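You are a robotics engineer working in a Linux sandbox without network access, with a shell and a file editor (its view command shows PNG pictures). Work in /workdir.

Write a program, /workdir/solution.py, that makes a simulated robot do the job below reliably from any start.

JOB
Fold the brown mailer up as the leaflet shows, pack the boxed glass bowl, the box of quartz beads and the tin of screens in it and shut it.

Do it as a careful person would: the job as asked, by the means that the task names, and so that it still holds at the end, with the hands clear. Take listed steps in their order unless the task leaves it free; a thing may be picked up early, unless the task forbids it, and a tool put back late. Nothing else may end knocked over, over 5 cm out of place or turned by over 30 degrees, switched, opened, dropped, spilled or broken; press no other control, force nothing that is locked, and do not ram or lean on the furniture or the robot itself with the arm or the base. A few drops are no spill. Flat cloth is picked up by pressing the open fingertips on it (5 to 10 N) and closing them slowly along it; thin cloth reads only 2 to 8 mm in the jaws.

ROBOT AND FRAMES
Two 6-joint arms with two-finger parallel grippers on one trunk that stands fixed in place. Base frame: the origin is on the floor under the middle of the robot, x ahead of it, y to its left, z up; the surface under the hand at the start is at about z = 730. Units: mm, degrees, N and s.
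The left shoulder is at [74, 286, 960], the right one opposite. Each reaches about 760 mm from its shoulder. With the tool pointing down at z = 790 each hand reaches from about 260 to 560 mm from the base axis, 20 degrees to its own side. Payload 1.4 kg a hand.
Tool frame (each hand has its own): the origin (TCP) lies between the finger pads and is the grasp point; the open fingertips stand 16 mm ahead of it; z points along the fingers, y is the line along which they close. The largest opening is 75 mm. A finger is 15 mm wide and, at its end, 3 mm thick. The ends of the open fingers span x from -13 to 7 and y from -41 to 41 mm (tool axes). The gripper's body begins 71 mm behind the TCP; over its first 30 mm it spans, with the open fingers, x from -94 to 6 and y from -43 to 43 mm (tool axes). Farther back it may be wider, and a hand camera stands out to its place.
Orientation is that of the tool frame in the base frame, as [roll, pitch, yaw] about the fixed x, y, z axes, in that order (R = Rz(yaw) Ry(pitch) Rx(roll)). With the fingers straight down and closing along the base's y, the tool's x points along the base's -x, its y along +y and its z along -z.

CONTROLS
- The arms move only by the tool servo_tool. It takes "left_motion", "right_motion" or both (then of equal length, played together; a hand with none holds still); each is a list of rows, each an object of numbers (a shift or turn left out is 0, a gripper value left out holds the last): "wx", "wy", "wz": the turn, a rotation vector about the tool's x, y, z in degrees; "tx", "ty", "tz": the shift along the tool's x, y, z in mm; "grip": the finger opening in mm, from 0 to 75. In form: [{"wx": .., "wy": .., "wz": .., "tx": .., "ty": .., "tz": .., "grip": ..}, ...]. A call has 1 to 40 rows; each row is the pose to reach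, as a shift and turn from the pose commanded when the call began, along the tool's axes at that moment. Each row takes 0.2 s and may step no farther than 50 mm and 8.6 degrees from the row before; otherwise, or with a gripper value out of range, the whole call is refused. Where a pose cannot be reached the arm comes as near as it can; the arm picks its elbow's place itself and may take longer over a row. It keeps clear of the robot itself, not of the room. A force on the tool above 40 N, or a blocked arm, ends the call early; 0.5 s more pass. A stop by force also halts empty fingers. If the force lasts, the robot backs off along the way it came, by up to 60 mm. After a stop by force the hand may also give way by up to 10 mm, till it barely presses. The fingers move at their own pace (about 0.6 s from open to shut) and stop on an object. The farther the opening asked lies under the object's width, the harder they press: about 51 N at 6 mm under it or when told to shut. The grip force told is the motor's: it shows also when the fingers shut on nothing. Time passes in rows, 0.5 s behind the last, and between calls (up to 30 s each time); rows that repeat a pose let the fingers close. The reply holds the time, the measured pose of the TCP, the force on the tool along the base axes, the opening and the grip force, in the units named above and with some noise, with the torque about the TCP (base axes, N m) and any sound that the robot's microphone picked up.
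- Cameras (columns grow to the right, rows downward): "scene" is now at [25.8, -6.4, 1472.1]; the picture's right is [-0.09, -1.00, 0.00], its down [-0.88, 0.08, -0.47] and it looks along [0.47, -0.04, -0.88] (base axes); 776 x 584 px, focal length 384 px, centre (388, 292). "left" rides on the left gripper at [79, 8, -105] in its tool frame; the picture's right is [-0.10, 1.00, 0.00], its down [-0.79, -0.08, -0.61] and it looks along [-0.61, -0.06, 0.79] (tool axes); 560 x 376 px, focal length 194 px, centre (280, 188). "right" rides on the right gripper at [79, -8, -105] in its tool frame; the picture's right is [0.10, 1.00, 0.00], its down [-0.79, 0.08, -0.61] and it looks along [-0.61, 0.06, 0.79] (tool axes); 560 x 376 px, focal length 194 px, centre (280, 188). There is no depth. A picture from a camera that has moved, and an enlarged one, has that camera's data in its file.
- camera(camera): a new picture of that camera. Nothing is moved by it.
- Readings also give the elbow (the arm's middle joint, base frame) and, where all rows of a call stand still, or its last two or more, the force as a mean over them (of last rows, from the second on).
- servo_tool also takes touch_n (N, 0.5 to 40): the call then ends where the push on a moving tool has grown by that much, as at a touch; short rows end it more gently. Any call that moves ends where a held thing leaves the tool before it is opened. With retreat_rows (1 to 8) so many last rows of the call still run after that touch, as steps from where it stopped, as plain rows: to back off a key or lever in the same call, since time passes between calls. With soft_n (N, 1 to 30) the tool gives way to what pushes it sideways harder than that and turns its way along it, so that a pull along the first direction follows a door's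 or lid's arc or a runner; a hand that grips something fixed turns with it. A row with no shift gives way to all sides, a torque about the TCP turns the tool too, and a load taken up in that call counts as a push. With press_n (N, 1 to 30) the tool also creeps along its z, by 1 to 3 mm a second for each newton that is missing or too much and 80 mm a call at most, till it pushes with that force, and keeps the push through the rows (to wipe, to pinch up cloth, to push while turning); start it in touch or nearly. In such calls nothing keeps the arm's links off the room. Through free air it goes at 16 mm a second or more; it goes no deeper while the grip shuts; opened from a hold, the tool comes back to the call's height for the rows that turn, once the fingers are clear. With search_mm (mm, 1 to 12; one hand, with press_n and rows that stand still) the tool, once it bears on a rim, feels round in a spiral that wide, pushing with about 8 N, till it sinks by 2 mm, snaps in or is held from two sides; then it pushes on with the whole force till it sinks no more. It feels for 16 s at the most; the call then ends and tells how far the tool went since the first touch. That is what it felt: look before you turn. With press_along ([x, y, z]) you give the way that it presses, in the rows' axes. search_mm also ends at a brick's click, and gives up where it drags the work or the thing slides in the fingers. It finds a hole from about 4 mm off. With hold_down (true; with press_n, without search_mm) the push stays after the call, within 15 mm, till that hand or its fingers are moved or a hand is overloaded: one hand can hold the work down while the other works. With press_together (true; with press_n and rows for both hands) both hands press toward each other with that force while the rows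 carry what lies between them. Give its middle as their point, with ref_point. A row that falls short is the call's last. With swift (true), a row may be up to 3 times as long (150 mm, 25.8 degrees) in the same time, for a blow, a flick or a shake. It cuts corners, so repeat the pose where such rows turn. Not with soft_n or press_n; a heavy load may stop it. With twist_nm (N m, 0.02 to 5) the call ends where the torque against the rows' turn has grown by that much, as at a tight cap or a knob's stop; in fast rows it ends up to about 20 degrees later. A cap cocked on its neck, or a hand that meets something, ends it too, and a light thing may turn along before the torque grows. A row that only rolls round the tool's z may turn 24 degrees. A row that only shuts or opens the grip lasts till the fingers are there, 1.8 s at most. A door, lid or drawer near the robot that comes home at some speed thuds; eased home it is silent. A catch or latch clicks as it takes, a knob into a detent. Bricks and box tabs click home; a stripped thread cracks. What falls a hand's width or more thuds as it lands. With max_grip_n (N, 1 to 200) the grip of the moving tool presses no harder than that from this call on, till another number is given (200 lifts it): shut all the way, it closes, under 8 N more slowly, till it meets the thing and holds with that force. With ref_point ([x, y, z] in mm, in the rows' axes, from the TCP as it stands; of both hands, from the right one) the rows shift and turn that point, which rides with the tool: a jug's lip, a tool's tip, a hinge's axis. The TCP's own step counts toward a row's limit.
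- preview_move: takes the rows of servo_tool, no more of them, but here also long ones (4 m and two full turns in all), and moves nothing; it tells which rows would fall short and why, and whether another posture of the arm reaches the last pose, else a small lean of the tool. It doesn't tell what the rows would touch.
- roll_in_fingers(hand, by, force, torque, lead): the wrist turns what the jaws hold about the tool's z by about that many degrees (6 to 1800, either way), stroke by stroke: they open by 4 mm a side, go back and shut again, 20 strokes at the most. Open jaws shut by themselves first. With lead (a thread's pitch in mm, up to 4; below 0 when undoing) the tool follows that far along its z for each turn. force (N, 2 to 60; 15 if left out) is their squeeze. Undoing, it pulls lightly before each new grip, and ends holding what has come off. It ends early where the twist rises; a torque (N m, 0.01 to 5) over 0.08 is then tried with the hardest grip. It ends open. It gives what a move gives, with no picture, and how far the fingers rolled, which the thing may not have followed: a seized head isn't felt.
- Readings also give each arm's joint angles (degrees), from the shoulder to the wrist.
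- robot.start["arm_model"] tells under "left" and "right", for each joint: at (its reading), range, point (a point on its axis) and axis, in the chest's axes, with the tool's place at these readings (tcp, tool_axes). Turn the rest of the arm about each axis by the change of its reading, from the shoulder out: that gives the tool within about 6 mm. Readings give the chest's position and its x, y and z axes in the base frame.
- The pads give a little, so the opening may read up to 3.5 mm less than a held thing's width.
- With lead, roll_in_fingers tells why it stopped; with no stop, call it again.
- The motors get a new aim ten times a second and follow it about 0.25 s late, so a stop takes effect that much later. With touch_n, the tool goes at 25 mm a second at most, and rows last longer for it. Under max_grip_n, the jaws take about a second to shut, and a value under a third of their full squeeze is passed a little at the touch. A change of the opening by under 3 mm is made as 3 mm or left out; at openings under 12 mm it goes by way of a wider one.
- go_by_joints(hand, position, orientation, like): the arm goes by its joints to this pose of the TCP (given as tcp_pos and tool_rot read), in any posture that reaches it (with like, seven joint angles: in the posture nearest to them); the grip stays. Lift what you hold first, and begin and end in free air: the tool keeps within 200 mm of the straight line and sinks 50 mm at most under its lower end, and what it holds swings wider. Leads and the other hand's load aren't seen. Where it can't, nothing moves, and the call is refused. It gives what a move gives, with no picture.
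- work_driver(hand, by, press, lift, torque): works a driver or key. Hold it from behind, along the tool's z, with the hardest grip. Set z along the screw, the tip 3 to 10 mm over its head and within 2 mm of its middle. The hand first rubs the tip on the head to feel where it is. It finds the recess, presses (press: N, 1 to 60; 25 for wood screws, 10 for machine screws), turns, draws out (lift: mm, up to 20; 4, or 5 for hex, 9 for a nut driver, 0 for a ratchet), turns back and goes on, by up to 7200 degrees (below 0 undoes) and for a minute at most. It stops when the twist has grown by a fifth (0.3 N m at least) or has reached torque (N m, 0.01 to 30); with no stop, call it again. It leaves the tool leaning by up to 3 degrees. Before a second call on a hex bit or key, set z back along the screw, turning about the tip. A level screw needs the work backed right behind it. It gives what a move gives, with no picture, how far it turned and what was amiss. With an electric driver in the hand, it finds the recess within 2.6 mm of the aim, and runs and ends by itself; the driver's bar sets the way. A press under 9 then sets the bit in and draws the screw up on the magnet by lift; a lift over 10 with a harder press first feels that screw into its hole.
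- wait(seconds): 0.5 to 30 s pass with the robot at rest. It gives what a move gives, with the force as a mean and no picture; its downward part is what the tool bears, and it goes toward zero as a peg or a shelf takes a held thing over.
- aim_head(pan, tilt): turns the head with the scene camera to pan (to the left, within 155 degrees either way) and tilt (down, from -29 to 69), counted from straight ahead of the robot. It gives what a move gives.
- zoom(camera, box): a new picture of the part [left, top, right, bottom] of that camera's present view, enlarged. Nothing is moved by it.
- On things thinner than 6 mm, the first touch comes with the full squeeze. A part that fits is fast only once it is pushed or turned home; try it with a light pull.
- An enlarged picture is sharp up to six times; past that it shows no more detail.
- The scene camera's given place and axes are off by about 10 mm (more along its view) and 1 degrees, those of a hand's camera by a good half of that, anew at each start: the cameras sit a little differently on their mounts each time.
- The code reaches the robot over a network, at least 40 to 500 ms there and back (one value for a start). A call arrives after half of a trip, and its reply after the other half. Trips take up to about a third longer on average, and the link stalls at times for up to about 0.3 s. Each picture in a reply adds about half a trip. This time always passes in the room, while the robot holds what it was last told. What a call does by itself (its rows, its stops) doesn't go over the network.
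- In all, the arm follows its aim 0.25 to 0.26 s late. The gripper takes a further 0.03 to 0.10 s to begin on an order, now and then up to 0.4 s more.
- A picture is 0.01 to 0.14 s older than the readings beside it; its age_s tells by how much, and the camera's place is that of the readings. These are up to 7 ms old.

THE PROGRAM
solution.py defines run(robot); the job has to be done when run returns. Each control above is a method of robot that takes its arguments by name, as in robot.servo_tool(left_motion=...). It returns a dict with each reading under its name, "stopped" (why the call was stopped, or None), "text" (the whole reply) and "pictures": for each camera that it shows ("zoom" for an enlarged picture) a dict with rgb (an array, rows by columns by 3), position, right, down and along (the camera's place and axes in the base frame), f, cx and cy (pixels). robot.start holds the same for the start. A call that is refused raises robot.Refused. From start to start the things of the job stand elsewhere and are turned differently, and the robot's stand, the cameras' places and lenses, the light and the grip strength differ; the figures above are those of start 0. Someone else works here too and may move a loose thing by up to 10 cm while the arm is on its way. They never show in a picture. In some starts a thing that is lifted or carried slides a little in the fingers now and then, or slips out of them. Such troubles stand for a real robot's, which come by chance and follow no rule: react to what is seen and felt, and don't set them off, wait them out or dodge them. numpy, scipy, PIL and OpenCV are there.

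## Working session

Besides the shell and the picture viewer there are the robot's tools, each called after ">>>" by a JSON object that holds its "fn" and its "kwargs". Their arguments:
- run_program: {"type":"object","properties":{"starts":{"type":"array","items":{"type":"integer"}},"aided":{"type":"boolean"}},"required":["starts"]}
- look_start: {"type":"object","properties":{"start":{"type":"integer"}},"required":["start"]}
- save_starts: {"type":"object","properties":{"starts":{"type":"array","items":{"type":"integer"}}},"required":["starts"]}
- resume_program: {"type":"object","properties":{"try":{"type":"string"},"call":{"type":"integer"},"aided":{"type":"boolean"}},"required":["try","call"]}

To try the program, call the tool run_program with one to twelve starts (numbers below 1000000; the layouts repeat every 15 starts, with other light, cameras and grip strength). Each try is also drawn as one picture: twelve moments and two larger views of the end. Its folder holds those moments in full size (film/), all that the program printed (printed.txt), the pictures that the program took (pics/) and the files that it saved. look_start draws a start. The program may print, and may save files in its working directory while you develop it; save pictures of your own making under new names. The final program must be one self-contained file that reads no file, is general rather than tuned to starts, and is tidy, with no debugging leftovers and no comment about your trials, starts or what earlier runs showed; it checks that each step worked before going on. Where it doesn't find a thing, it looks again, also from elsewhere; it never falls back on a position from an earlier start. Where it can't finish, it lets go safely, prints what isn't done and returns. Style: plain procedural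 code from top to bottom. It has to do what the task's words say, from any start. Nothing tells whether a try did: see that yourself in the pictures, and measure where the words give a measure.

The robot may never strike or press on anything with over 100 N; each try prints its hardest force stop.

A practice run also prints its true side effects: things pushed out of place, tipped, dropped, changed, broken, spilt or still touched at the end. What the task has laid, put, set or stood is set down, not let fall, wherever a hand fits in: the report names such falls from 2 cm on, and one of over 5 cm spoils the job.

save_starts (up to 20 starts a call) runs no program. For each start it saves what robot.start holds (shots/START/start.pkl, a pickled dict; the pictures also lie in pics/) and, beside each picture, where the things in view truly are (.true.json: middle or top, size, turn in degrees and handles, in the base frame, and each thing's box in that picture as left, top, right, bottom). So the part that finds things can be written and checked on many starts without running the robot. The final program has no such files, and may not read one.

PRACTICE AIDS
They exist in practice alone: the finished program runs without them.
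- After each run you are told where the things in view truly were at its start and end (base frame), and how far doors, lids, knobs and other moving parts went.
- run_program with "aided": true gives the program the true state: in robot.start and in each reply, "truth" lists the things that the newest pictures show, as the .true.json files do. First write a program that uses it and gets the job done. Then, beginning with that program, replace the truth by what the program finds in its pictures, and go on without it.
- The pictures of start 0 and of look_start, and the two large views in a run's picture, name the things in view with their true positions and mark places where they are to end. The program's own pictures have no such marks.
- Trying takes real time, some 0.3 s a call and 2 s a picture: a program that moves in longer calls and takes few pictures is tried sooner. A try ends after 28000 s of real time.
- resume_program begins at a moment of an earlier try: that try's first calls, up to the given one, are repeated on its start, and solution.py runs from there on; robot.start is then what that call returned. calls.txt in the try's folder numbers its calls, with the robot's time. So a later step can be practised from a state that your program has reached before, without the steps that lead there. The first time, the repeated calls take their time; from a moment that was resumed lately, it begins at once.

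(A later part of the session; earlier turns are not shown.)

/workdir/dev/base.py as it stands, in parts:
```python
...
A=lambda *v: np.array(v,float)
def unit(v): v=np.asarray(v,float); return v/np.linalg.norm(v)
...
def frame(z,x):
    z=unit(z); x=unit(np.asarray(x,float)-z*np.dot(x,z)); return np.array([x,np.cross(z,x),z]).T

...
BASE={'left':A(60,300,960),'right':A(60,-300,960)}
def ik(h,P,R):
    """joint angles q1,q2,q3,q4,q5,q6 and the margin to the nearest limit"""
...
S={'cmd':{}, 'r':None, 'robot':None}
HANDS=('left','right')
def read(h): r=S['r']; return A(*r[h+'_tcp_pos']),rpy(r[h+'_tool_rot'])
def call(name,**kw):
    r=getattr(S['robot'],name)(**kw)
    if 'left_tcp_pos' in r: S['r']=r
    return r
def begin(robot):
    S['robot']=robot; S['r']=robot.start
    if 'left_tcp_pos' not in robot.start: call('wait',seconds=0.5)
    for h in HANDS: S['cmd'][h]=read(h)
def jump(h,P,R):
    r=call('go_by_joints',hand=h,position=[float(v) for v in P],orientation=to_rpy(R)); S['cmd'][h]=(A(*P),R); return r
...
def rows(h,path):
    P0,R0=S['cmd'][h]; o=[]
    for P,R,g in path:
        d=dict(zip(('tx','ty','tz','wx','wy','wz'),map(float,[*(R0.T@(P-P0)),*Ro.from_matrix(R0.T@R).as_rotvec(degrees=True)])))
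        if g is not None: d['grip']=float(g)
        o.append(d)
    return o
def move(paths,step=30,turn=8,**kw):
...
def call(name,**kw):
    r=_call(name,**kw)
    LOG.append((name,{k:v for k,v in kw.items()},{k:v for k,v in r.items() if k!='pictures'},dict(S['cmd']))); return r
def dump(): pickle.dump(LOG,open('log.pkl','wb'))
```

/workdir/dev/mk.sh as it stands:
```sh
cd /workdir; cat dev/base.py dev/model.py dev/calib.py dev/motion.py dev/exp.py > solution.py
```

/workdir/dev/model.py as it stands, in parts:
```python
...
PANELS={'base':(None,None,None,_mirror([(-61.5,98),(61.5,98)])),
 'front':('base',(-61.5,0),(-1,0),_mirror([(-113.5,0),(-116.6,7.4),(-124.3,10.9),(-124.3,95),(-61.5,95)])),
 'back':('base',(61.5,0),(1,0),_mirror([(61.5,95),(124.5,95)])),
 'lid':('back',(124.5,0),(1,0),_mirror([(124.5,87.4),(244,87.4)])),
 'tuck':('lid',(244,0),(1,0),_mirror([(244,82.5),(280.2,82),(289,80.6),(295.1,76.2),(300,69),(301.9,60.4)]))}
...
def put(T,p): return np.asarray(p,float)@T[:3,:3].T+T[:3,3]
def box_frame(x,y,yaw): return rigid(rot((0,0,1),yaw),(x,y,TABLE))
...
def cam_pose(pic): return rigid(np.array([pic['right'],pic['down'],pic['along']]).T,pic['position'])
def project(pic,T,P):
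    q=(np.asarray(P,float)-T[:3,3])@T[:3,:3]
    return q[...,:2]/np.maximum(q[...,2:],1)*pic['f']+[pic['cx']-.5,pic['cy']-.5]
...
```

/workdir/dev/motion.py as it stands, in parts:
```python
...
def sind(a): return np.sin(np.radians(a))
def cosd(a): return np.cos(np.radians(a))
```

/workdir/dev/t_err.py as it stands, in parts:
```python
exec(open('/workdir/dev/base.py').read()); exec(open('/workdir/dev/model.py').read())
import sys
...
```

```bash
cd /workdir && cat dev/model.py dev/calib.py dev/motion.py dev/exp.py
```

```text
# ---------------------------------------------------------------- the mailer
from scipy.optimize import least_squares
from scipy.ndimage import map_coordinates
TABLE=730.0; MID=1.5
def _mirror(half): return half+[(x,-y) for x,y in half[::-1]]
# name: parent, hinge point, direction from the hinge into the panel, outline
PANELS={'base':(None,None,None,_mirror([(-61.5,98),(61.5,98)])),
 'front':('base',(-61.5,0),(-1,0),_mirror([(-113.5,0),(-116.6,7.4),(-124.3,10.9),(-124.3,95),(-61.5,95)])),
 'back':('base',(61.5,0),(1,0),_mirror([(61.5,95),(124.5,95)])),
 'lid':('back',(124.5,0),(1,0),_mirror([(124.5,87.4),(244,87.4)])),
 'tuck':('lid',(244,0),(1,0),_mirror([(244,82.5),(280.2,82),(289,80.6),(295.1,76.2),(300,69),(301.9,60.4)]))}
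for _s,_n in ((1,'L'),(-1,'R')):
    _f=lambda pts:[(x,_s*y) for x,y in pts]
    _ear=[(122,95),(120.3,127),(106.5,152),(68.5,152),(64.8,148.2),(64.8,95)]
    PANELS.update({'fear'+_n:('front',(0,95*_s),(0,_s),_f([(-x,y) for x,y in _ear])),
     'bear'+_n:('back',(0,95*_s),(0,_s),_f(_ear)),
     'outer'+_n:('base',(0,98*_s),(0,_s),_f([(-62.7,98),(-62.7,161.5),(62.7,161.5),(62.7,98)])),
     'top'+_n:('outer'+_n,(0,161.5*_s),(0,_s),_f([(-58.8,161.5),(-58.5,168.3),(58.5,168.3),(58.8,161.5)])),
     'inner'+_n:('top'+_n,(0,168.3*_s),(0,_s),_f([(-58.5,168.3),(-55.6,228.5),(55.6,228.5),(58.5,168.3)])),
     'wing'+_n:('lid',(0,87.4*_s),(0,_s),_f([(127,87.4),(130.4,100.6),(139.7,113.5),(157.1,128.5),(178.2,140.8),(218.3,140.8),(236.7,87.4)]))})
SLOTS=[[(a*19.7,b*89.4),(a*19.7,b*94),(a*44.8,b*94),(a*44.8,b*89.4)] for a in (1,-1) for b in (1,-1)]
def rigid(R=np.eye(3),t=(0,0,0)): T=np.eye(4); T[:3,:3]=R; T[:3,3]=t; return T
def put(T,p): return np.asarray(p,float)@T[:3,:3].T+T[:3,3]
def box_frame(x,y,yaw): return rigid(rot((0,0,1),yaw),(x,y,TABLE))
def fold(ang):
    T={}
    for n,(par,p,d,_) in PANELS.items():
        if par is None: T[n]=np.eye(4); continue
        R=rot((d[1],-d[0],0),ang.get(n,0)); c=A(*p,MID); T[n]=T[par]@rigid(R,c-R@c)
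    return T
def inside(poly,p): return cv2.pointPolygonTest(np.float32(poly),(float(p[0]),float(p[1])),False)>0
def cut_edges(step=4):
    """points on the cut edges: panel, point, outward normal"""
    out=[]
    for n,poly,sign in [(n,v[3],1) for n,v in PANELS.items()]+[('base',s,-1) for s in SLOTS]:
        for a,b in zip(poly,poly[1:]+poly[:1]):
            a,b=A(*a),A(*b); L=np.linalg.norm(b-a)
            if L<6: continue
            nr=A(b[1]-a[1],a[0]-b[0])/L
            if inside(poly,(a+b)/2+nr*.3)==(sign>0): nr=-nr
            k=max(1,int(L/step))
            for t in (np.arange(k)+.5)/k:
                p=a+(b-a)*t
                if sign<0 or not any(inside(v[3],p+nr*.6) for v in PANELS.values()): out.append((n,p,nr))
    return out
EDGES=cut_edges()
def flat_outline():
    E=[(p,nr) for n,p,nr in EDGES if not any(inside(v[3],p+nr*4.2) for v in PANELS.values())]
    return np.array([[*p,3] for p,_ in E]),np.array([[*nr,0] for _,nr in E])
FLAT=flat_outline()
# ---------------------------------------------------------------- cameras
def cam_pose(pic): return rigid(np.array([pic['right'],pic['down'],pic['along']]).T,pic['position'])
def project(pic,T,P):
    q=(np.asarray(P,float)-T[:3,3])@T[:3,:3]
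    return q[...,:2]/np.maximum(q[...,2:],1)*pic['f']+[pic['cx']-.5,pic['cy']-.5]
def card_image(pic):
    g=cv2.GaussianBlur(pic['rgb'].astype('f4'),(0,0),.8); return g[...,0]-g[...,2],g
def nudge(T,d,about): R=Ro.from_rotvec(np.radians(d[3:6])).as_matrix(); return rigid(R,about-R@about+d[:3])@T
def find_edges(img,uv,nrm,reach):
    """offset along each normal where card gives way to the mat"""
    c,g=img; s=np.arange(-reach-3,reach+3.01,.5); xy=uv[:,None]+s[None,:,None]*nrm[:,None]
    smp=lambda im:map_coordinates(im,[xy[...,1],xy[...,0]],order=1,cval=np.nan)
    v=smp(c); d=np.nan_to_num(v[:,:-2]-v[:,2:]); d[:,:5]=0; d[:,-5:]=0
    i=np.clip(d.argmax(1),5,d.shape[1]-6); k=np.arange(len(i)); a,b,cc=d[k,i-1],d[k,i],d[k,i+1]
    off=s[i+1]+.25*(a-cc)/np.minimum(a-2*b+cc,-1e-3)
    r,gr=smp(g[...,0]),smp(g[...,1]); j=np.minimum(i+8,len(s)-1)
    ok=(b>4)&(b>=a)&(b>=cc)&(gr[k,j]>r[k,j]*1.12)&(r[k,i-5]>gr[k,i-5]*1.03)
    return off,ok
def fit_camera(pic,T,P,N,reaches=(16,10,6,3,3)):
    img=card_image(pic); h,w=img[0].shape; c=P.mean(0)
    for reach in reaches:
        uv=project(pic,T,P); t=project(pic,T,P+np.cross(N,(0,0,1)))-uv; nr=np.c_[t[:,1],-t[:,0]]
        nr/=np.linalg.norm(nr,axis=1)[:,None]+1e-9; nr*=np.sign(((project(pic,T,P+N)-uv)*nr).sum(1))[:,None]
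        off,ok=find_edges(img,uv,nr,reach); ok&=((P-T[:3,3])@T[:3,2]>20)
        if ok.sum()<30: return T,0,9,None
        tg=(uv+off[:,None]*nr)[ok]
        f=lambda d:np.r_[((project(pic,nudge(T,d,c),P[ok])-tg)*nr[ok]).sum(1),d*.01]
        r=least_squares(f,np.zeros(6),loss='cauchy',f_scale=reach/6); T=nudge(T,r.x,c)
    e=r.fun[:-6]; good=np.abs(e)<1
    return T,good.sum(),np.sqrt(np.mean(e[good]**2)),(np.flatnonzero(ok),e,tg,nr[ok],r.jac)

# ---------------------------------------------------------------- the arms' errors
def joint_axes(h,T):
    R=T[:3,:3]; W=put(T,(-44,0,-166.3)); q,_=ik(h,T[:3,3],R); az,sh=np.radians(q[:2])
    e=A(np.cos(az),np.sin(az),0); n=A(-e[1],e[0],0); Z=A(0,0,1); f=unit(R[:,2]-n*(R[:,2]@n)); S0=BASE[h]+20*e
    return [(Z,BASE[h]),(n,S0),(n,S0+264*(np.sin(sh)*e+np.cos(sh)*Z)),(n,W-74*f),(np.cross(f,n),W),(R[:,2],W)]
def sag(h,T,ax):
    p=[a[1] for a in ax]; W=p[4]
    loads=[(1.47,(p[1]+p[2])/2,1),(0.98,(p[2]+p[3])/2,2),(0.47,(p[3]+W)/2,3),(0.4,W,4),(0.7,put(T,(-36,0,-96)),5)]
    return A(0,.03,.06,.36,1.15,0)*[sum(np.cross(c-o,A(0,0,-9.81e-3*m))@a for m,c,k in loads if k>=j) for j,(a,o) in enumerate(ax)]
def true_tool(h,T,err,ax=None,sg=None):
    ax=ax or joint_axes(h,T); dq=err[:6]+(sag(h,T,ax) if sg is None else sg)
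    for (a,p),d in zip(ax[::-1],dq[::-1]):
        R=cv2.Rodrigues(a*np.radians(d))[0]; T=rigid(R,p-R@p)@T
    return nudge(T,err[6:12],BASE[h])
def mount(pic,T,err): M=np.linalg.inv(T)@cam_pose(pic); return M@nudge(np.eye(4),err[12:18],np.zeros(3))
def true_camera(h,T,pic,err): return true_tool(h,T,err)@mount(pic,T,err)
def read_for(h,T,err):
    C=T
    for _ in range(3): C=T@np.linalg.inv(true_tool(h,C,err))@C
    return C
ERR_SPREAD=A(1,1,1,2,2,3, 4,4,4,.7,1,.7, 4,4,12,1,1,1)
TIP_SEEN=A(5.5,0,16)
def find_tip(pics):
    g=np.max([card_image(p)[0] for p in pics],axis=0)[130:200,255:305]
    g=cv2.resize(g,None,fx=8,fy=8,interpolation=cv2.INTER_CUBIC)
    dark=g<(np.median(g[:80])+np.percentile(g[-120:,170:230],50))/2
    _,lab=cv2.connectedComponents(dark.astype('u1')); blob=lab==np.bincount(lab[-1][lab[-1]>0]).argmax()
    top=np.flatnonzero(blob.any(1))[0]; col=np.nonzero(blob[top+8:top+32])[1].mean()
    return A(255+(col+.5)/8-.5,130+top/8-.5)
def fit_errors(h,views,tip,pic):
    """views: (read tool pose, picture, camera pose found in the picture)"""
    pre=[(T,joint_axes(h,T)) for T,_,_ in views]; pre=[(T,ax,sag(h,T,ax)) for T,ax in pre]
    def res(err):
        o=[err/ERR_SPREAD*.6]
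        for (T,ax,sg),(_,p,C) in zip(pre,views):
            M=mount(p,T,err); G=true_tool(h,T,err,ax,sg); D=C@np.linalg.inv(G@M); tp=put(G,(0,0,16))
            o+=[put(D,tp)-tp,5*np.degrees(cv2.Rodrigues(D[:3,:3])[0].ravel())]
        if tip is not None: o.append((project(pic,M,TIP_SEEN)-tip)*[2,1.5])
        return np.concatenate(o)
    r=least_squares(res,np.zeros(18),loss='soft_l1'); return r.x,r.fun[18:18+6*len(views)].reshape(-1,6)

# ---------------------------------------------------------------- true poses
def read_T(h): P,R=read(h); return rigid(R,P)
def now(h): return true_tool(h,read_T(h),S['err'][h])
def tool(p,z,x,off=(0,0,16)):
    R=frame(z,x); return rigid(R,A(*p)-R@A(*off))
def cmd_of(h,T): C=read_for(h,S['B']@T,S['err'][h]); return C[:3,3],C[:3,:3]
def go(left=None,right=None,**kw):
    paths={}
    for h,L in (('left',left),('right',right)):
        if L is None: continue
        L=L if isinstance(L,list) else [L]
        paths[h]=[(*cmd_of(h,t[0]),t[1]) if isinstance(t,tuple) else cmd_of(h,t) for t in L]
    r=move(paths,**kw)
    for h in paths:
        for k in r:
            if k.startswith(h+' hand out of reach'): print('SHORT',h,r[k]); S['cmd'][h]=read(h)
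    return r
def hop(h,T): return jump(h,*cmd_of(h,T))
def tip(h,off=(0,0,16)): return put(np.linalg.inv(S['B'])@now(h),off)
def tell(tag,h,off=(0,0,16)):
    r=S['r']; print(tag,h[0],tip(h,off),'F',S['B'][:3,:3].T@A(*r[h+'_ft_force']),extra(r)[:150],angles(r),box_truth(r))
def sind(a): return np.sin(np.radians(a))
def cosd(a): return np.cos(np.radians(a))
def run(robot):
    begin(robot); S['cam']=robot.start['pictures']['scene']
    S['err']=pickle.load(open('/workdir/runs/009_start0/err.pkl','rb')); S['B']=box_frame(441,68,7)
    L=lambda y,z,w:tool((-88,y,z),(0,-.15,-1),(-1,0,0),(0,w/2,16))
    hop('left',L(155,60,70))
    H=lambda z:tool((-88,-70,z),(.2,.3,-1),(-1,-.5,0),(6,0,16))
    hop('right',H(100)); go(right=[(H(100),0),H(12),H(-6)]); tell('hold','right',(6,0,16))
    go([(L(155,60,70),70),L(155,8,70),L(155,-2.5,70)]); tell('down','left',(0,35,16))
    go((L(155,-3.5,70),34)); off=(0,17,16); tell('in','left',off)
    for a in (3,6,10,15,20,25,30,35,40,45,50,55,60):
        go(L(95+57*cosd(a)-14,56*sind(a)+1,34)); tell(a,'left',off)
        if a in (10,30,50): call('zoom',camera='left',box=[190,110,370,230])
    go(L(170,52,34)); tell('off','left',off)
    call('wait',seconds=5); tell('wait','left',off)
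```

View /workdir/start0/pics/000_scene.png

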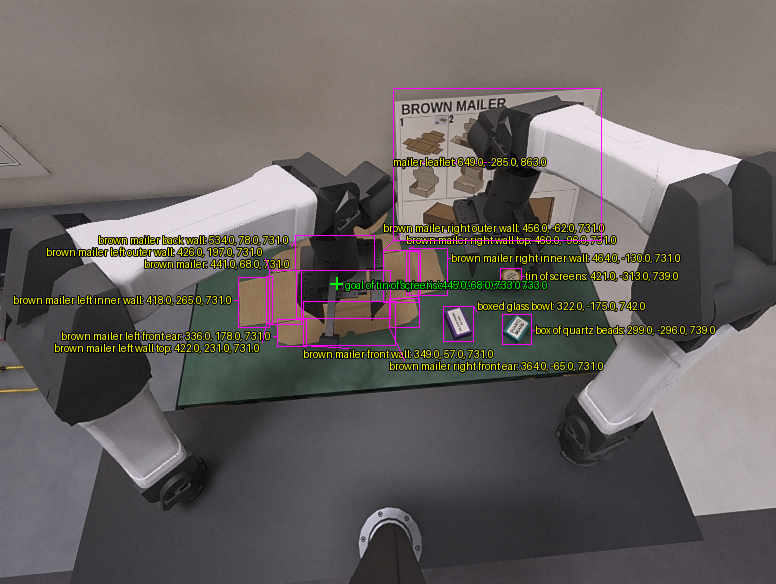

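```bash
cd /workdir && ls runs runs/001_start0 runs/001_start0/pics runs/002_start0/pics runs/017_start0; cat runs/017_start0/printed.txt; cat shots/0/pics/000_scene.true.json | head -c 6000; nproc; free -g
```

```text
runs:
002_start9
003_start9
004_start9
005_start0
006_start0
007_start0
008_start0
009_start0
009_start8
010_start0
011_start0
012_start0
013_start0
014_start0
015_start0
016_start0
017_start0

runs/017_start0:
calls.txt
film
film.png
pics
printed.txt
solution.py
hold r [-88.9 -69.8   0.7] F [-3.9 -4.2 13.7]  {} ([441, 68, 732], -83, 0)
down l [-89.4 156.9  -0.1] F [-0.2 -0.5  2.8]  {} ([441, 68, 732], -83, 0)
in l [-90.3 149.1   0.3] F [-2.1  2.8  5.4]  {} ([441, 68, 732], -83, 0)
3 l [-90.  149.    2.7] F [ 0.6  2.2 -2.2]  {'left front ear': 1.7} ([441, 68, 732], -83, 0)
6 l [-89.8 148.9   5.6] F [ 3.2  1.2 -3.6]  {'left front ear': 4.6} ([441, 68, 732], -83, 0)
10 l [-89.8 148.4   8.5] F [ 0.5  2.3 -2.4]  {'left front ear': 7.4} ([441, 68, 732], -83, 0)
15 l [-89.8 147.4  13.2] F [-0.1  4.  -3.2]  {'left front ear': 12.5} ([441, 68, 732], -83, 0)
20 l [-90.3 146.1  17.6] F [ 3.4  4.4 -3.6]  {'left front ear': 17.0} ([441, 68, 732], -83, 0)
25 l [-90.  144.6  22.5] F [ 0.7  4.6 -1.3]  {'left front ear': 22.1} ([441, 68, 732], -83, 0)
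30 l [-90.2 142.7  27.4] F [ 0.3  3.6 -2.1]  {'left front ear': 27.6} ([441, 68, 732], -83, 0)
35 l [-90.6 139.7  31.7] F [ 1.7  4.4 -2.2]  {'left front ear': 32.6} ([441, 68, 732], -83, 0)
40 l [-90.3 137.2  35.7] F [-0.6  5.1  0.9]  {'left front ear': 37.6} ([441, 68, 732], -83, 0)
45 l [-90.4 134.1  39.5] F [-0.4  5.4 -1.1]  {'left front ear': 42.5} ([441, 68, 732], -83, 0)
50 l [-90.6 131.   42.5] F [-0.3  6.   0.8]  {'left front ear': 46.9} ([441, 68, 732], -83, 0)
55 l [-90.4 127.6  45.4] F [-0.3  5.2  0.9]  {'left front ear': 51.3} ([441, 68, 732], -83, 0)
60 l [-90.5 123.5  48.6] F [0.7 4.9 1.9]  {'left front ear': 56.4} ([441, 68, 732], -83, 0)
off l [-88.6 170.9  51. ] F [ 2.9 -1.2 -1.4]  {'left front ear': 25.1} ([441, 68, 732], -83, 0)
wait l [-88.7 171.   50.9] F [ 2.3 -0.8 -1.9]  {'left front ear': 25.1} ([441, 68, 732], -83, 0)
{"time_s": 0.0, "things": [{"name": "brown mailer", "centre": [441.0, 68.0, 731.0], "size": [196.0, 123.0, 3.0], "yaw": -83.0, "tilt": 0, "foot_top_z": [730.0, 733.0], "box": [296, 270, 390, 318]}, {"name": "boxed glass bowl", "centre": [322.0, -175.0, 742.0], "size": [62.0, 38.0, 24.0], "yaw": 13.0, "tilt": 0, "foot_top_z": [730.0, 754.0], "box": [443, 306, 473, 341]}, {"name": "brown mailer inside", "top": [445.0, 68.0, 733.0], "size": [152.0, 96.0], "yaw": -83.0}, {"name": "box of quartz beads", "centre": [299.0, -296.0, 739.0], "size": [50.0, 36.0, 18.0], "yaw": -43.0, "tilt": 0, "foot_top_z": [730.0, 748.0], "box": [502, 314, 531, 344]}, {"name": "tin of screens", "centre": [421.0, -313.0, 739.0], "size": [44.0, 44.0, 17.0], "yaw": -63.0, "tilt": 0, "foot_top_z": [730.0, 747.0], "box": [500, 268, 521, 288]}, {"name": "brown mailer front wall", "centre": [349.0, 57.0, 731.0], "moves": "turns", "axis": [-0.12, 0.99, 0.0], "pivot":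 [380.0, 60.0, 731.0], "now": 0.0, "shut_open": [90.0, 0.0], "box": [303, 301, 395, 345]}, {"name": "brown mailer right front ear", "centre": [364.0, -65.0, 731.0], "handles": [[371.0, -86.0, 731.0]], "moves": "turns", "axis": [-0.99, -0.12, 0.0], "pivot": [359.0, -38.0, 731.0], "now": -0.0, "shut_open": [90.0, 0.0], "box": [389, 298, 419, 327]}, {"name": "brown mailer left front ear", "centre": [336.0, 178.0, 731.0], "handles": [[337.0, 201.0, 731.0]], "moves": "turns", "axis": [0.99, 0.12, 0.0], "pivot": [337.0, 151.0, 731.0], "now": -0.0, "shut_open": [90.0, 0.0], "box": [277, 319, 306, 346]}, {"name": "brown mailer right inner wall", "centre": [464.0, -130.0, 731.0], "handles": [[467.0, -153.0, 731.0]], "moves": "turns", "axis": [-0.99, -0.12, 0.0], "pivot": [461.0, -99.0, 731.0], "now": 0.0, "shut_open": [90.0, 0.0], "box": [409, 248, 447, 295]}, {"name": "brown mailer right wall top", "centre": [460.0, -96.0, 731.0], "moves": "turns", "axis": [-0.99, -0.12, 0.0], "pivot": [460.0, -93.0, 731.0], "now": 0.0, "shut_open": [90.0, 0.0], "box": [406, 251, 420, 295]}, {"name": "brown mailer right outer wall", "centre": [456.0, -62.0, 731.0], "moves": "turns", "axis": [-0.99, -0.12, 0.0], "pivot": [453.0, -30.0, 731.0], "now": 0.0, "shut_open": [90.0, 0.0], "box": [383, 250, 418, 302]}, {"name": "brown mailer left outer wall", "centre": [426.0, 197.0, 731.0], "moves": "turns", "axis": [0.99, 0.12, 0.0], "pivot": [430.0, 165.0, 731.0], "now": 0.0, "shut_open": [90.0, 0.0], "box": [269, 270, 301, 324]}, {"name": "brown mailer left wall top", "centre": [422.0, 231.0, 731.0], "moves": "turns", "axis": [0.99, 0.12, 0.0], "pivot": [422.0, 228.0, 731.0], "now": 0.0, "shut_open": [90.0, 0.0], "box": [266, 276, 272, 323]}, {"name": "mailer leaflet", "centre": [649.0, -285.0, 863.0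], "size": [420.0, 193.0, 265.0], "yaw": -90.0, "tilt": 0, "foot_top_z": [730.0, 995.0], "box": [393, 88, 601, 240]}, {"name": "brown mailer back wall", "centre": [534.0, 78.0, 731.0], "moves": "turns", "axis": [0.12, -0.99, 0.0], "pivot": [502.0, 75.0, 731.0], "now": -0.0, "shut_open": [90.0, 0.0], "box": [295, 235, 374, 270]}, {"name": "brown mailer left inner wall", "centre": [418.0, 265.0, 731.0], "handles": [[415.0, 288.0, 731.0]], "moves": "turns", "axis": [0.99, 0.12, 0.0], "pivot": [422.0, 235.0, 731.0], "now": 0.0, "shut_open": [90.0, 0.0], "box": [238, 277, 269, 327]}]}2
               total        used        free      shared  buff/cache   available
Mem:               3           0           3           0           0           3
Swap:              0           0           0ls: cannot access 'runs/001_start0': No such file or directory
ls: cannot access 'runs/001_start0/pics': No such file or directory
ls: cannot access 'runs/002_start0/pics': No such file or directory
```

```bash
cd /workdir && ls runs/002_start9/pics runs/003_start9/pics runs/004_start9/pics | head -80; ls pics; cat dev/mont.py
```

```text
runs/002_start9/pics:
000_left.json
000_left.png
000_right.json
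000_right.png
000_scene.json
000_scene.png
001_zoom.json
001_zoom.png
002_zoom.json
002_zoom.png
003_zoom.json
003_zoom.png
004_zoom.json
004_zoom.png
005_zoom.json
005_zoom.png
007_scene.json
007_scene.png
008_zoom.json
008_zoom.png

runs/003_start9/pics:
000_left.json
000_left.png
000_right.json
000_right.png
000_scene.json
000_scene.png
004_zoom.json
004_zoom.png
005_zoom.json
005_zoom.png
007_zoom.json
007_zoom.png
008_zoom.json
008_zoom.png
009_left.json
009_left.png

runs/004_start9/pics:
000_left.json
000_left.png
000_right.json
000_right.png
000_scene.json
000_scene.png
003_zoom.json
003_zoom.png
004_zoom.json
004_zoom.png
006_zoom.json
006_zoom.png
007_zoom.json
007_zoom.png
009_left.json
009_left.png
import sys,glob
from PIL import Image, ImageDraw
# mont.py cols width files...
cols=int(sys.argv[1]); w=int(sys.argv[2]); fs=sys.argv[3:]
h=int(w*584/776)
W=Image.new('RGB',(cols*w,((len(fs)+cols-1)//cols)*h))
for i,f in enumerate(fs):
    im=Image.open(f).convert('RGB'); im.thumbnail((w,h),Image.LANCZOS) if im.size[0]>w else None
    ImageDraw.Draw(im).text((3,3),f.split('/')[-1],fill=(255,255,0))
    W.paste(im,((i%cols)*w,(i//cols)*h))
W.save('/tmp/a.png')
```

```bash
cd /workdir && python dev/mont.py 4 390 runs/002_start9/pics/00[1-8]_zoom.png runs/003_start9/pics/00[4-8]_zoom.png
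```

```text
(no output)
```

View /tmp/a.png

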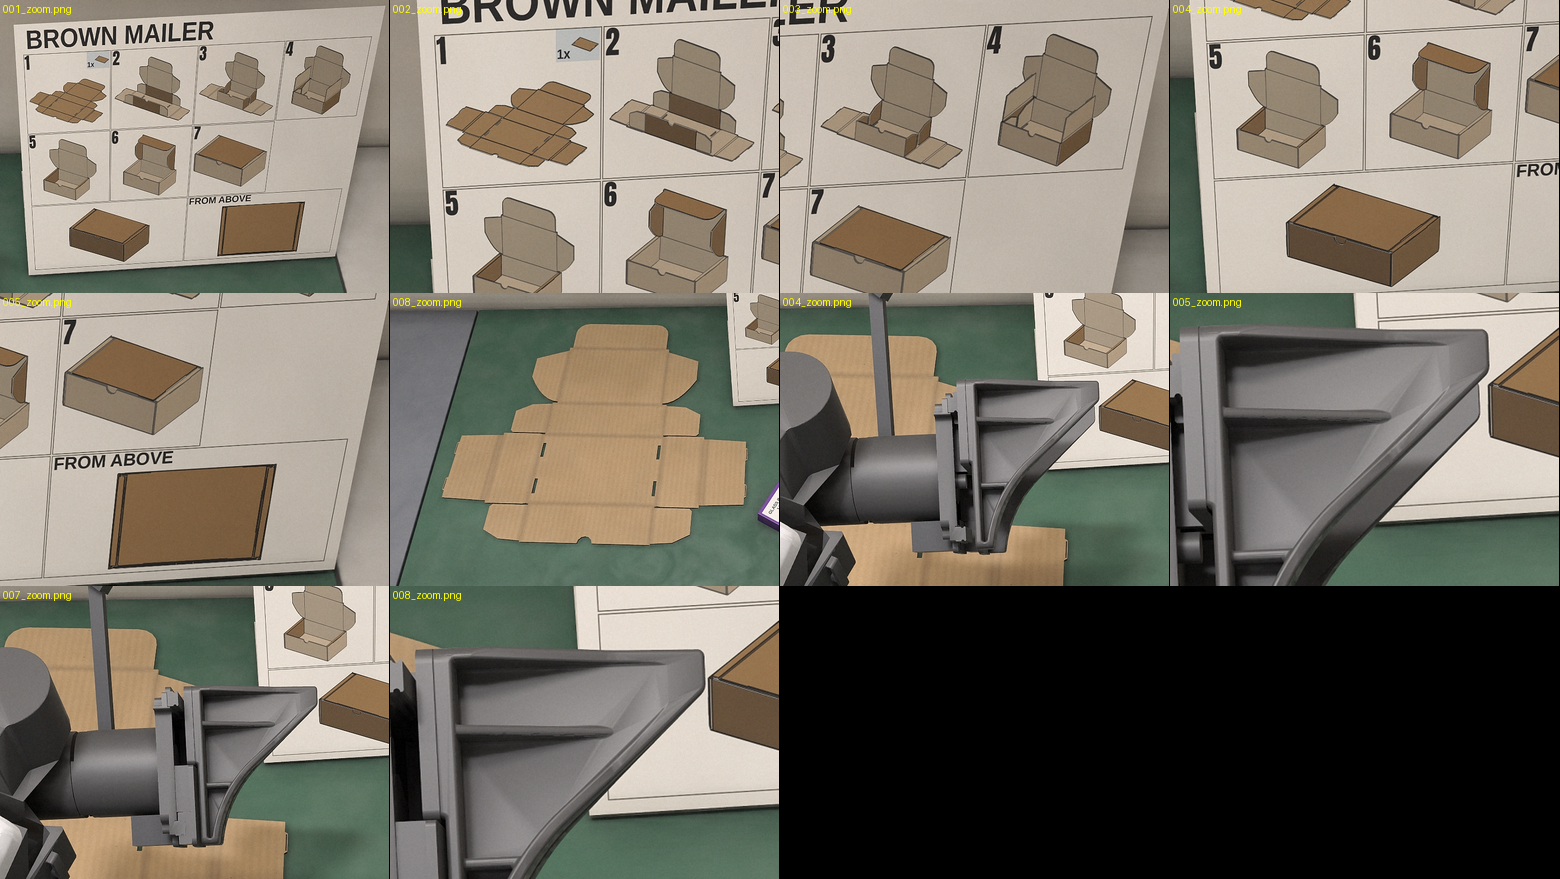

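```bash
cd /workdir && python -c "import mujoco" ; python -c "import matplotlib; print('mpl')"; python -c "import numba"; which gcc cc g++; cat > dev/t_lay.py <<'E'
import json,pickle
exec(open('/workdir/dev/base.py').read()); exec(open('/workdir/dev/model.py').read())
tiles=[]
for s in range(15):
    st=pickle.load(open(f'/workdir/shots/{s}/start.pkl','rb')); pic=st['pictures']['scene']
    th=json.load(open(f'/workdir/shots/{s}/pics/000_scene.true.json'))['things']
    k=4; ys=np.arange(750,-650,-k); xs=np.arange(950,100,-k)
    G=np.stack([*np.meshgrid(xs,ys,indexing='ij'),np.full((len(xs),len(ys)),730)],-1)
    uv=project(pic,cam_pose(pic),G).astype('f4'); im=cv2.remap(pic['rgb'],uv[...,0],uv[...,1],1)
    px=lambda P:np.int32(np.c_[(750-P[:,1])/k,(950-P[:,0])/k])
    for t in th:
        if t['name']=='brown mailer':
            B=box_frame(*t['centre'][:2],t['yaw']+90)
            for n,v in PANELS.items(): cv2.polylines(im,[px(put(B,[(*p,0) for p in v[3]]))],True,(255,200,0),1)
        elif 'size' in t and 'centre' in t:
            B=box_frame(*t['centre'][:2],t['yaw']); a,b=t['size'][0]/2,t['size'][1]/2
            cv2.polylines(im,[px(put(B,[(a,b,0),(a,-b,0),(-a,-b,0),(-a,b,0)]))],True,(255,0,255),1)
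    for h in HANDS: cv2.circle(im,tuple(map(int,px(BASE[h][None])[0])),530//k,(0,255,255),1)
    cv2.putText(im,str(s),(3,18),0,.6,(255,255,255),2); tiles.append(im)
tiles.append(tiles[0]*0)
cv2.imwrite('/tmp/a.png',np.vstack([np.hstack(tiles[i:i+4]) for i in range(0,16,4)])[...,::-1])
E
python dev/t_lay.py
```

```text
Traceback (most recent call last):
  File "<string>", line 1, in <module>
    import matplotlib; print('mpl')
    ^^^^^^^^^^^^^^^^^
ModuleNotFoundError: No module named 'matplotlib'
Traceback (most recent call last):
  File "<string>", line 1, in <module>
    import numba
ModuleNotFoundError: No module named 'numba'
which: no gcc in (/usr/local/sbin:/usr/local/bin:/usr/sbin:/usr/bin:/sbin:/bin)
which: no cc in (/usr/local/sbin:/usr/local/bin:/usr/sbin:/usr/bin:/sbin:/bin)
which: no g++ in (/usr/local/sbin:/usr/local/bin:/usr/sbin:/usr/bin:/sbin:/bin)
```

View /tmp/a.png

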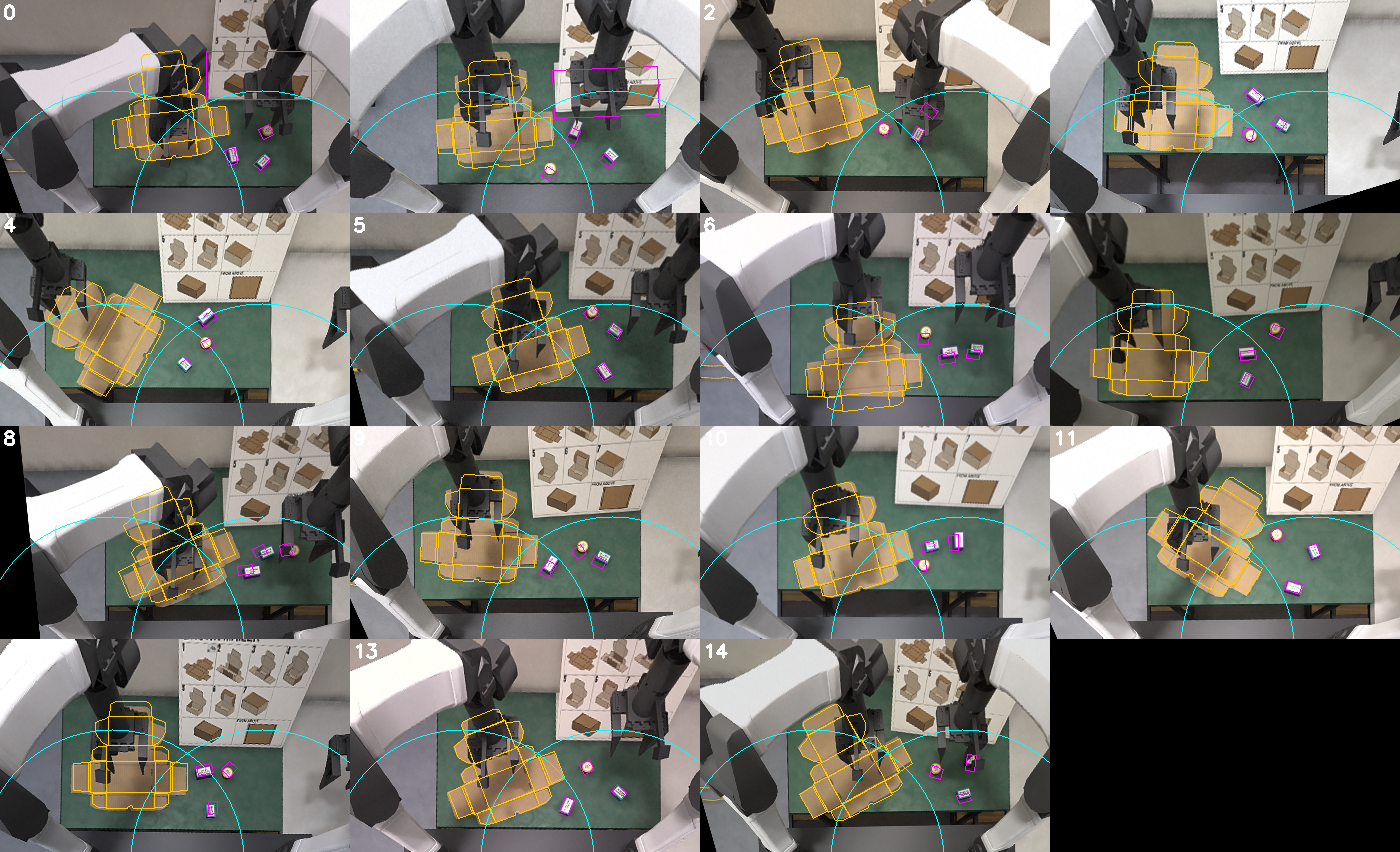

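```bash
cd /workdir && python -c "import mujoco; print(mujoco.__version__)"; cat > dev/exp.py <<'E'
def run(robot):
    begin(robot)
    D=frame((0,0,-1),(-1,0,0))
    jump('left',A(380,200,900),D); jump('right',A(380,-60,900),D)
    for h in HANDS: S['cmd'][h]=read(h)
    pl=[(A(380,200-10*i,900),D,None) for i in range(1,26)]
    r=robot.preview_move(left_motion=rows('left',pl)); print(r['text']); print({k:v for k,v in r.items() if k!='text'})
    pl=[(A(380,200-10*i,900),D,0) for i in range(1,26)]; pr=[(A(380,-60,900),D,0)]*25
    r=robot.preview_move(left_motion=rows('left',pl),right_motion=rows('right',pr)); print(r['text'])
    pl=[(A(380,250-10*i,900),D,0) for i in range(1,26)]; pr=[(A(380,0,900),D,0)]*25
    r=robot.preview_move(left_motion=rows('left',pl),right_motion=rows('right',pr)); print(r['text'])
    call('camera',camera='scene')
E
sh dev/mk.sh
```

```text
3.10.0
```

>>> {"fn": "run_program", "kwargs": {"starts": [0]}}

```text
start 0: the program ran to its end; ended at 4 s after 6 calls; force stops 0; side effects: none; picture: runs/018_start0/film.png
truly, at the start (base frame, mm): brown mailer middle [441.0, 68.0, 731.0], turned -83.0 degrees; boxed glass bowl middle [322.0, -175.0, 742.0], turned 13.0 degrees; brown mailer inside top [445.0, 68.0, 733.0], turned -83.0 degrees; box of quartz beads middle [299.0, -296.0, 739.0], turned -43.0 degrees; tin of screens middle [421.0, -313.0, 739.0], turned -63.0 degrees; brown mailer front wall middle [349.0, 57.0, 731.0], turned to 0.0 degrees (shut 90.0, open 0.0); brown mailer right front ear middle [364.0, -65.0, 731.0], turned to -0.0 degrees (shut 90.0, open 0.0); brown mailer left front ear middle [336.0, 178.0, 731.0], turned to -0.0 degrees (shut 90.0, open 0.0); brown mailer right inner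 wall middle [464.0, -130.0, 731.0], turned to 0.0 degrees (shut 90.0, open 0.0); brown mailer right wall top middle [460.0, -96.0, 731.0], turned to 0.0 degrees (shut 90.0, open 0.0); brown mailer right outer wall middle [456.0, -62.0, 731.0], turned to 0.0 degrees (shut 90.0, open 0.0); brown mailer left outer wall middle [426.0, 197.0, 731.0], turned to 0.0 degrees (shut 90.0, open 0.0); brown mailer left wall top middle [422.0, 231.0, 731.0], turned to 0.0 degrees (shut 90.0, open 0.0); mailer leaflet middle [649.0, -285.0, 863.0], turned -90.0 degrees; brown mailer back wall middle [534.0, 78.0, 731.0], turned to -0.0 degrees (shut 90.0, open 0.0); brown mailer left inner wall middle [418.0, 265.0, 731.0], turned to 0.0 degrees (shut 90.0, open 0.0)
truly, at the end (base frame, mm): brown mailer middle [441.0, 68.0, 731.0], turned -83.0 degrees; boxed glass bowl middle [322.0, -175.0, 742.0], turned 13.0 degrees; brown mailer inside top [445.0, 68.0, 733.0], turned -83.0 degrees; box of quartz beads middle [299.0, -296.0, 739.0], turned -43.0 degrees; tin of screens middle [421.0, -313.0, 739.0], turned -63.0 degrees; brown mailer right front ear middle [364.0, -65.0, 731.0], turned to -0.0 degrees (shut 90.0, open 0.0); brown mailer left outer wall middle [426.0, 197.0, 731.0], turned to 0.0 degrees (shut 90.0, open 0.0); brown mailer left front ear middle [336.0, 178.0, 731.0], turned to -0.0 degrees (shut 90.0, open 0.0); brown mailer left wall top middle [422.0, 231.0, 731.0], turned to 0.0 degrees (shut 90.0, open 0.0); brown mailer right outer wall middle [456.0, -62.0, 731.0], turned to 0.0 degrees (shut 90.0, open 0.0); brown mailer left inner wall middle [418.0, 265.0, 731.0], turned to 0.0 degrees (shut 90.0, open 0.0); brown mailer right wall top middle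 [460.0, -96.0, 731.0], turned to 0.0 degrees (shut 90.0, open 0.0); brown mailer right inner wall middle [464.0, -130.0, 731.0], turned to 0.0 degrees (shut 90.0, open 0.0); brown mailer front wall middle [349.0, 57.0, 731.0], turned to 0.0 degrees (shut 90.0, open 0.0); brown mailer left back ear middle [518.0, 200.0, 731.0], turned to 0.0 degrees (shut 90.0, open 0.0); brown mailer right back ear middle [546.0, -43.0, 731.0], turned to 0.0 degrees (shut 90.0, open 0.0)
truly, parts that move: brown mailer front wall turns from 90 (shut) to 0 (open) degrees: 0 at the start, 0 to 0 on the way, 0 at the end; brown mailer right front ear turns from 90 (shut) to 0 (open) degrees: -0 at the start, -0 to -0 on the way, -0 at the end; brown mailer left front ear turns from 90 (shut) to 0 (open) degrees: -0 at the start, -0 to -0 on the way, -0 at the end; brown mailer right inner wall turns from 90 (shut) to 0 (open) degrees: 0 at the start, 0 to 0 on the way, 0 at the end; brown mailer right wall top turns from 90 (shut) to 0 (open) degrees: 0 at the start, 0 to 0 on the way, 0 at the end; brown mailer right outer wall turns from 90 (shut) to 0 (open) degrees: 0 at the start, 0 to 0 on the way, 0 at the end; brown mailer left outer wall turns from 90 (shut) to 0 (open) degrees: 0 at the start, 0 to 0 on the way, 0 at the end; brown mailer left wall top turns from 90 (shut) to 0 (open) degrees: 0 at the start, 0 to 0 on the way, 0 at the end
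left hand would fall short: row 12, 13, 14, 15, 16, 17, 18, 19, 20, 21, 22, 23, 24, 25 (row 12: the arm would meet the other arm; short by 8.0 mm and 0.0 degrees; no clear posture reaches the last pose from here)
{'stopped': None, 'left hand would fall short': 'row 12, 13, 14, 15, 16, 17, 18, 19, 20, 21, 22, 23, 24, 25 (row 12: the arm would meet the other arm; short by 8.0 mm and 0.0 degrees; no clear posture reaches the last pose from here)', 'pictures': {}}
left hand would fall short: row 12, 13, 14, 15, 16, 17, 18, 19, 20, 21, 22, 23, 24, 25 (row 12: the arm would meet the other arm; short by 8.0 mm and 0.0 degrees; no clear posture reaches the last pose from here)
left hand would fall short: row 12, 13, 14, 15, 16, 17, 18, 19, 20, 21, 22, 23, 24, 25 (row 12: the arm would meet the other arm; short by 10.0 mm and 0.0 degrees; no clear posture reaches the last pose from here; it does with the tool turned by [-21.0, -21.0, 0.0] degrees about the base axes)
```

```bash
cd /workdir && cat > dev/exp.py <<'E'
import re
def run(robot):
    begin(robot); rng=np.random.default_rng(1); out=[]
    def rand(h,P,mx=50):
        while True:
            t=rng.uniform(0,mx); a=rng.uniform(0,360); b=rng.uniform(0,360)
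            R=frame((sind(t)*cosd(a),sind(t)*sind(a),-cosd(t)),(cosd(b),sind(b),0))
            if all(ik(h,p,R)[1]>4 and (p-166*R[:,2]-44*R[:,0])[0]>250 for p in P): return R
    jump('left',A(330,420,900),frame((0,0,-1),(-1,0,0)))
    for i in range(40):
        P=A(rng.uniform(350,450),rng.uniform(-60,40),rng.uniform(810,860)); R=rand('right',[P],45)
        try: jump('right',P,R)
        except robot.Refused as e: continue
        if i%2==0: g=0 if i%4 else 75; move({'right':[(P,R,g)]*3})
        S['cmd']['left']=read('left'); P,R=read('right')
        for j in range(25):
            a=rng.uniform(30,150); d=A(cosd(a),sind(a),rng.uniform(-.1,.3)); P1=P+rng.normal(0,25,3); 
            for _ in range(1):
                P0=P1+d*260
                if P0[0]>520: P0[0]=520
                if P0[0]<270: P0[0]=270
            if np.hypot(*(P1-BASE['left'])[:2])>560: continue
            Rl=rand('left',[P0,P1,(P0+P1)/2]); pl=[(P0+(P1-P0)*k/38,Rl,None) for k in range(39)]
            try: r=robot.preview_move(left_motion=rows('left',pl))
            except robot.Refused as e: print(e); continue
            out.append((P,R,g,P0,P1,Rl,r['text']))
    pickle.dump(out,open('col.pkl','wb')); print(len(out))
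E
sh dev/mk.sh
```

```text
(no output)
```

>>> {"fn": "run_program", "kwargs": {"starts": [9]}}

```text
start 9: the program ran to its end; ended at 189 s after 1054 calls; force stops 0; side effects: none; picture: runs/019_start9/film.png
truly, at the start (base frame, mm): brown mailer middle [451.0, 237.0, 731.0], turned -93.0 degrees; boxed glass bowl middle [376.0, -42.0, 742.0], turned -32.0 degrees; brown mailer inside top [455.0, 237.0, 733.0], turned -93.0 degrees; box of quartz beads middle [403.0, -247.0, 739.0], turned -117.0 degrees; tin of screens middle [445.0, -167.0, 739.0], turned -58.0 degrees; brown mailer right front ear middle [353.0, 119.0, 731.0], turned to -0.0 degrees (shut 90.0, open 0.0); brown mailer front wall middle [358.0, 241.0, 731.0], turned to 0.0 degrees (shut 90.0, open 0.0); brown mailer right outer wall middle [445.0, 107.0, 731.0], turned to 0.0 degrees (shut 90.0, open 0.0); brown mailer right wall top middle [443.0, 72.0, 731.0], turned to 0.0 degrees (shut 90.0, open 0.0); brown mailer right inner wall middle [442.0, 38.0, 731.0], turned to 0.0 degrees (shut 90.0, open 0.0); brown mailer right back ear middle [537.0, 110.0, 731.0], turned to 0.0 degrees (shut 90.0, open 0.0); brown mailer back wall middle [544.0, 233.0, 731.0], turned to -0.0 degrees (shut 90.0, open 0.0); brown mailer left front ear middle [365.0, 363.0, 731.0], turned to -0.0 degrees (shut 90.0, open 0.0); brown mailer left outer wall middle [457.0, 367.0, 731.0], turned to 0.0 degrees (shut 90.0, open 0.0); brown mailer left wall top middle [458.0, 401.0, 731.0], turned to 0.0 degrees (shut 90.0, open 0.0); brown mailer left back ear middle [548.0, 355.0, 731.0], turned to 0.0 degrees (shut 90.0, open 0.0)
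truly, at the end (base frame, mm): brown mailer middle [451.0, 237.0, 731.0], turned -93.0 degrees; boxed glass bowl middle [376.0, -42.0, 742.0], turned -32.0 degrees; brown mailer inside top [455.0, 237.0, 733.0], turned -93.0 degrees; box of quartz beads middle [403.0, -247.0, 739.0], turned -117.0 degrees; tin of screens middle [445.0, -167.0, 739.0], turned -58.0 degrees; brown mailer right inner wall middle [442.0, 38.0, 731.0], turned to 0.0 degrees (shut 90.0, open 0.0); brown mailer right wall top middle [443.0, 72.0, 731.0], turned to 0.0 degrees (shut 90.0, open 0.0); brown mailer left front ear middle [365.0, 363.0, 731.0], turned to -0.0 degrees (shut 90.0, open 0.0); brown mailer right front ear middle [353.0, 119.0, 731.0], turned to -0.0 degrees (shut 90.0, open 0.0); brown mailer right outer wall middle [445.0, 107.0, 731.0], turned to 0.0 degrees (shut 90.0, open 0.0); brown mailer left wall top middle [458.0, 401.0, 731.0], turned to 0.0 degrees (shut 90.0, open 0.0); brown mailer left inner wall middle [460.0, 436.0, 731.0], turned to 0.0 degrees (shut 90.0, open 0.0); brown mailer left outer wall middle [457.0, 367.0, 731.0], turned to 0.0 degrees (shut 90.0, open 0.0); brown mailer right back ear middle [537.0, 110.0, 731.0], turned to 0.0 degrees (shut 90.0, open 0.0); brown mailer front wall middle [358.0, 241.0, 731.0], turned to 0.0 degrees (shut 90.0, open 0.0); brown mailer left back ear middle [548.0, 355.0, 731.0], turned to 0.0 degrees (shut 90.0, open 0.0)
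truly, parts that move: brown mailer right front ear turns from 90 (shut) to 0 (open) degrees: -0 at the start, -0 to -0 on the way, -0 at the end; brown mailer front wall turns from 90 (shut) to 0 (open) degrees: 0 at the start, 0 to 0 on the way, 0 at the end; brown mailer right outer wall turns from 90 (shut) to 0 (open) degrees: 0 at the start, 0 to 0 on the way, 0 at the end; brown mailer right wall top turns from 90 (shut) to 0 (open) degrees: 0 at the start, 0 to 0 on the way, 0 at the end; brown mailer right inner wall turns from 90 (shut) to 0 (open) degrees: 0 at the start, 0 to 0 on the way, 0 at the end; brown mailer right back ear turns from 90 (shut) to 0 (open) degrees: 0 at the start, 0 to 0 on the way, 0 at the end; brown mailer back wall turns from 90 (shut) to 0 (open) degrees: -0 at the start, -0 to -0 on the way, -0 at the end; brown mailer left front ear turns from 90 (shut) to 0 (open) degrees: -0 at the start, -0 to -0 on the way, -0 at the end
993
```

```bash
cd /workdir && cat > dev/t_col.py <<'E'
import re,collections
exec(open('/workdir/dev/base.py').read())
D=pickle.load(open('/workdir/runs/019_start9/col.pkl','rb'))
why=collections.Counter(); X=[]
for P,R,g,P0,P1,Rl,t in D:
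    m=re.search(r'\(row (\d+): ([^;]*); short by ([\d.]+) mm and ([\d.]+)',t)
    if not m: why['none']+=1; continue
    why[m[2]]+=1; k=int(m[1])-1
    if 'other arm' in m[2] and k>2:
        s=float(m[3]); u=unit(P1-P0); X.append((P,R,P0+(P1-P0)*k/38-u*np.linalg.norm(P1-P0)/76,Rl,g,s))
print(why,len(X)); print(np.percentile([x[5] for x in X],[0,10,50,90,100]))
pickle.dump(X,open('/tmp/colX.pkl','wb'))
d=[np.linalg.norm(x[0]-x[2]) for x in X]; print(np.percentile(d,[0,10,50,90,100]))
E
python dev/t_col.py
```

```text
Counter({'the arm would meet the other arm': 836, 'none': 155, "the arm would meet the robot's body": 2}) 771
[ 3.  4.  6.  9. 10.]
[  8.3  46.2 111.2 188.8 263.6]
```

```bash
cd /workdir && cat > dev/t_col2.py <<'E'
exec(open('/workdir/dev/base.py').read())
from scipy.optimize import least_squares
X=pickle.load(open('/tmp/colX.pkl','rb'))
def skel(h,P,R):
    q,_=ik(h,P,R); az,sh=np.radians(q[:2]); e=A(np.cos(az),np.sin(az),0); n=A(-e[1],e[0],0); f=unit(R[:,2]-n*(R[:,2]@n))
    W=P-166.3*R[:,2]-44*R[:,0]; E=BASE[h]+20*e+264*(np.sin(sh)*e+np.cos(sh)*A(0,0,1)); return W,W-74*f,E
pre={}
for h,i in (('right',0),('left',2)):
    P=np.array([x[i] for x in X]); R=np.array([x[i+1] for x in X]); K=np.array([skel(h,p,r) for p,r in zip(P,R)]); pre[h]=P,R,K
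G=np.array([x[4] for x in X])
S0=A(0,0,0,25, -25,0,-45,45, -44,25,-85,45, -44,-25,-85,45, -44,0,-130,45, 79,0,-105,35, 30,0,-105,20,-70,0,-75,35).reshape(-1,4)
def balls(h,x):
    P,R,K=pre[h]; s=x[:-4].reshape(-1,4); c=P[:,None]+np.einsum('nij,kj->nki',R,s[:,:3]*[1,1 if h=='left' else -1,1])
    ex=[K[:,0],(K[:,0]+K[:,1])/2,K[:,1]]+[K[:,1]+(K[:,2]-K[:,1])*t for t in (.15,.3,.5,.7)]
    return np.concatenate([c,np.stack(ex,1)],1),np.r_[s[:,3],x[-4],x[-3],x[-2],[x[-1]]*4]
def gap(x,arg=False):
    a,ra=balls('left',x); b,rb=balls('right',x); d=(np.linalg.norm(a[:,:,None]-b[:,None],axis=-1)-ra[:,None]-rb[None]).reshape(len(a),-1)
    return (d.min(1),np.unravel_index(d.argmin(1),(len(ra),len(rb)))) if arg else d.min(1)
x0=np.r_[S0.ravel(),45,45,45,45]
r=least_squares(lambda x:np.r_[gap(x),(x-x0)*.05],x0,loss='soft_l1',f_scale=4,max_nfev=80)
g,(i,j)=gap(r.x,1); print(r.x[:-4].reshape(-1,4),r.x[-4:]); print(np.percentile(g,[1,5,25,50,75,95,99]),np.bincount(i),np.bincount(j)); print(np.median(g[G==0]),np.median(g[G==75]))
E
python dev/t_col2.py
```

```text
[[  31.7  -29.4    4.1   13.7]
 [ -36.   -12.9  -53.8    4.9]
 [ -59.    44.7  -77.8    9.4]
 [ -34.1  -63.9  -43.    12.5]
 [ -41.2    4.1 -139.4   36. ]
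 [ 103.8   37.4 -102.7   10.2]
 [  26.5   -8.   -82.2    7.3]
 [ -92.1  -12.1  -76.5    9.6]] [65.4 45.1 65.2 25.1]
[-24.5 -14.3  -5.    0.    5.3  17.3  33.2] [ 35  10  21  81   0  47  26  75 388   0  86   0   0   2] [ 31  12  29  58   0  43  27  33 412   0 126]
-0.19243620159011243 0.23035481803939817
```

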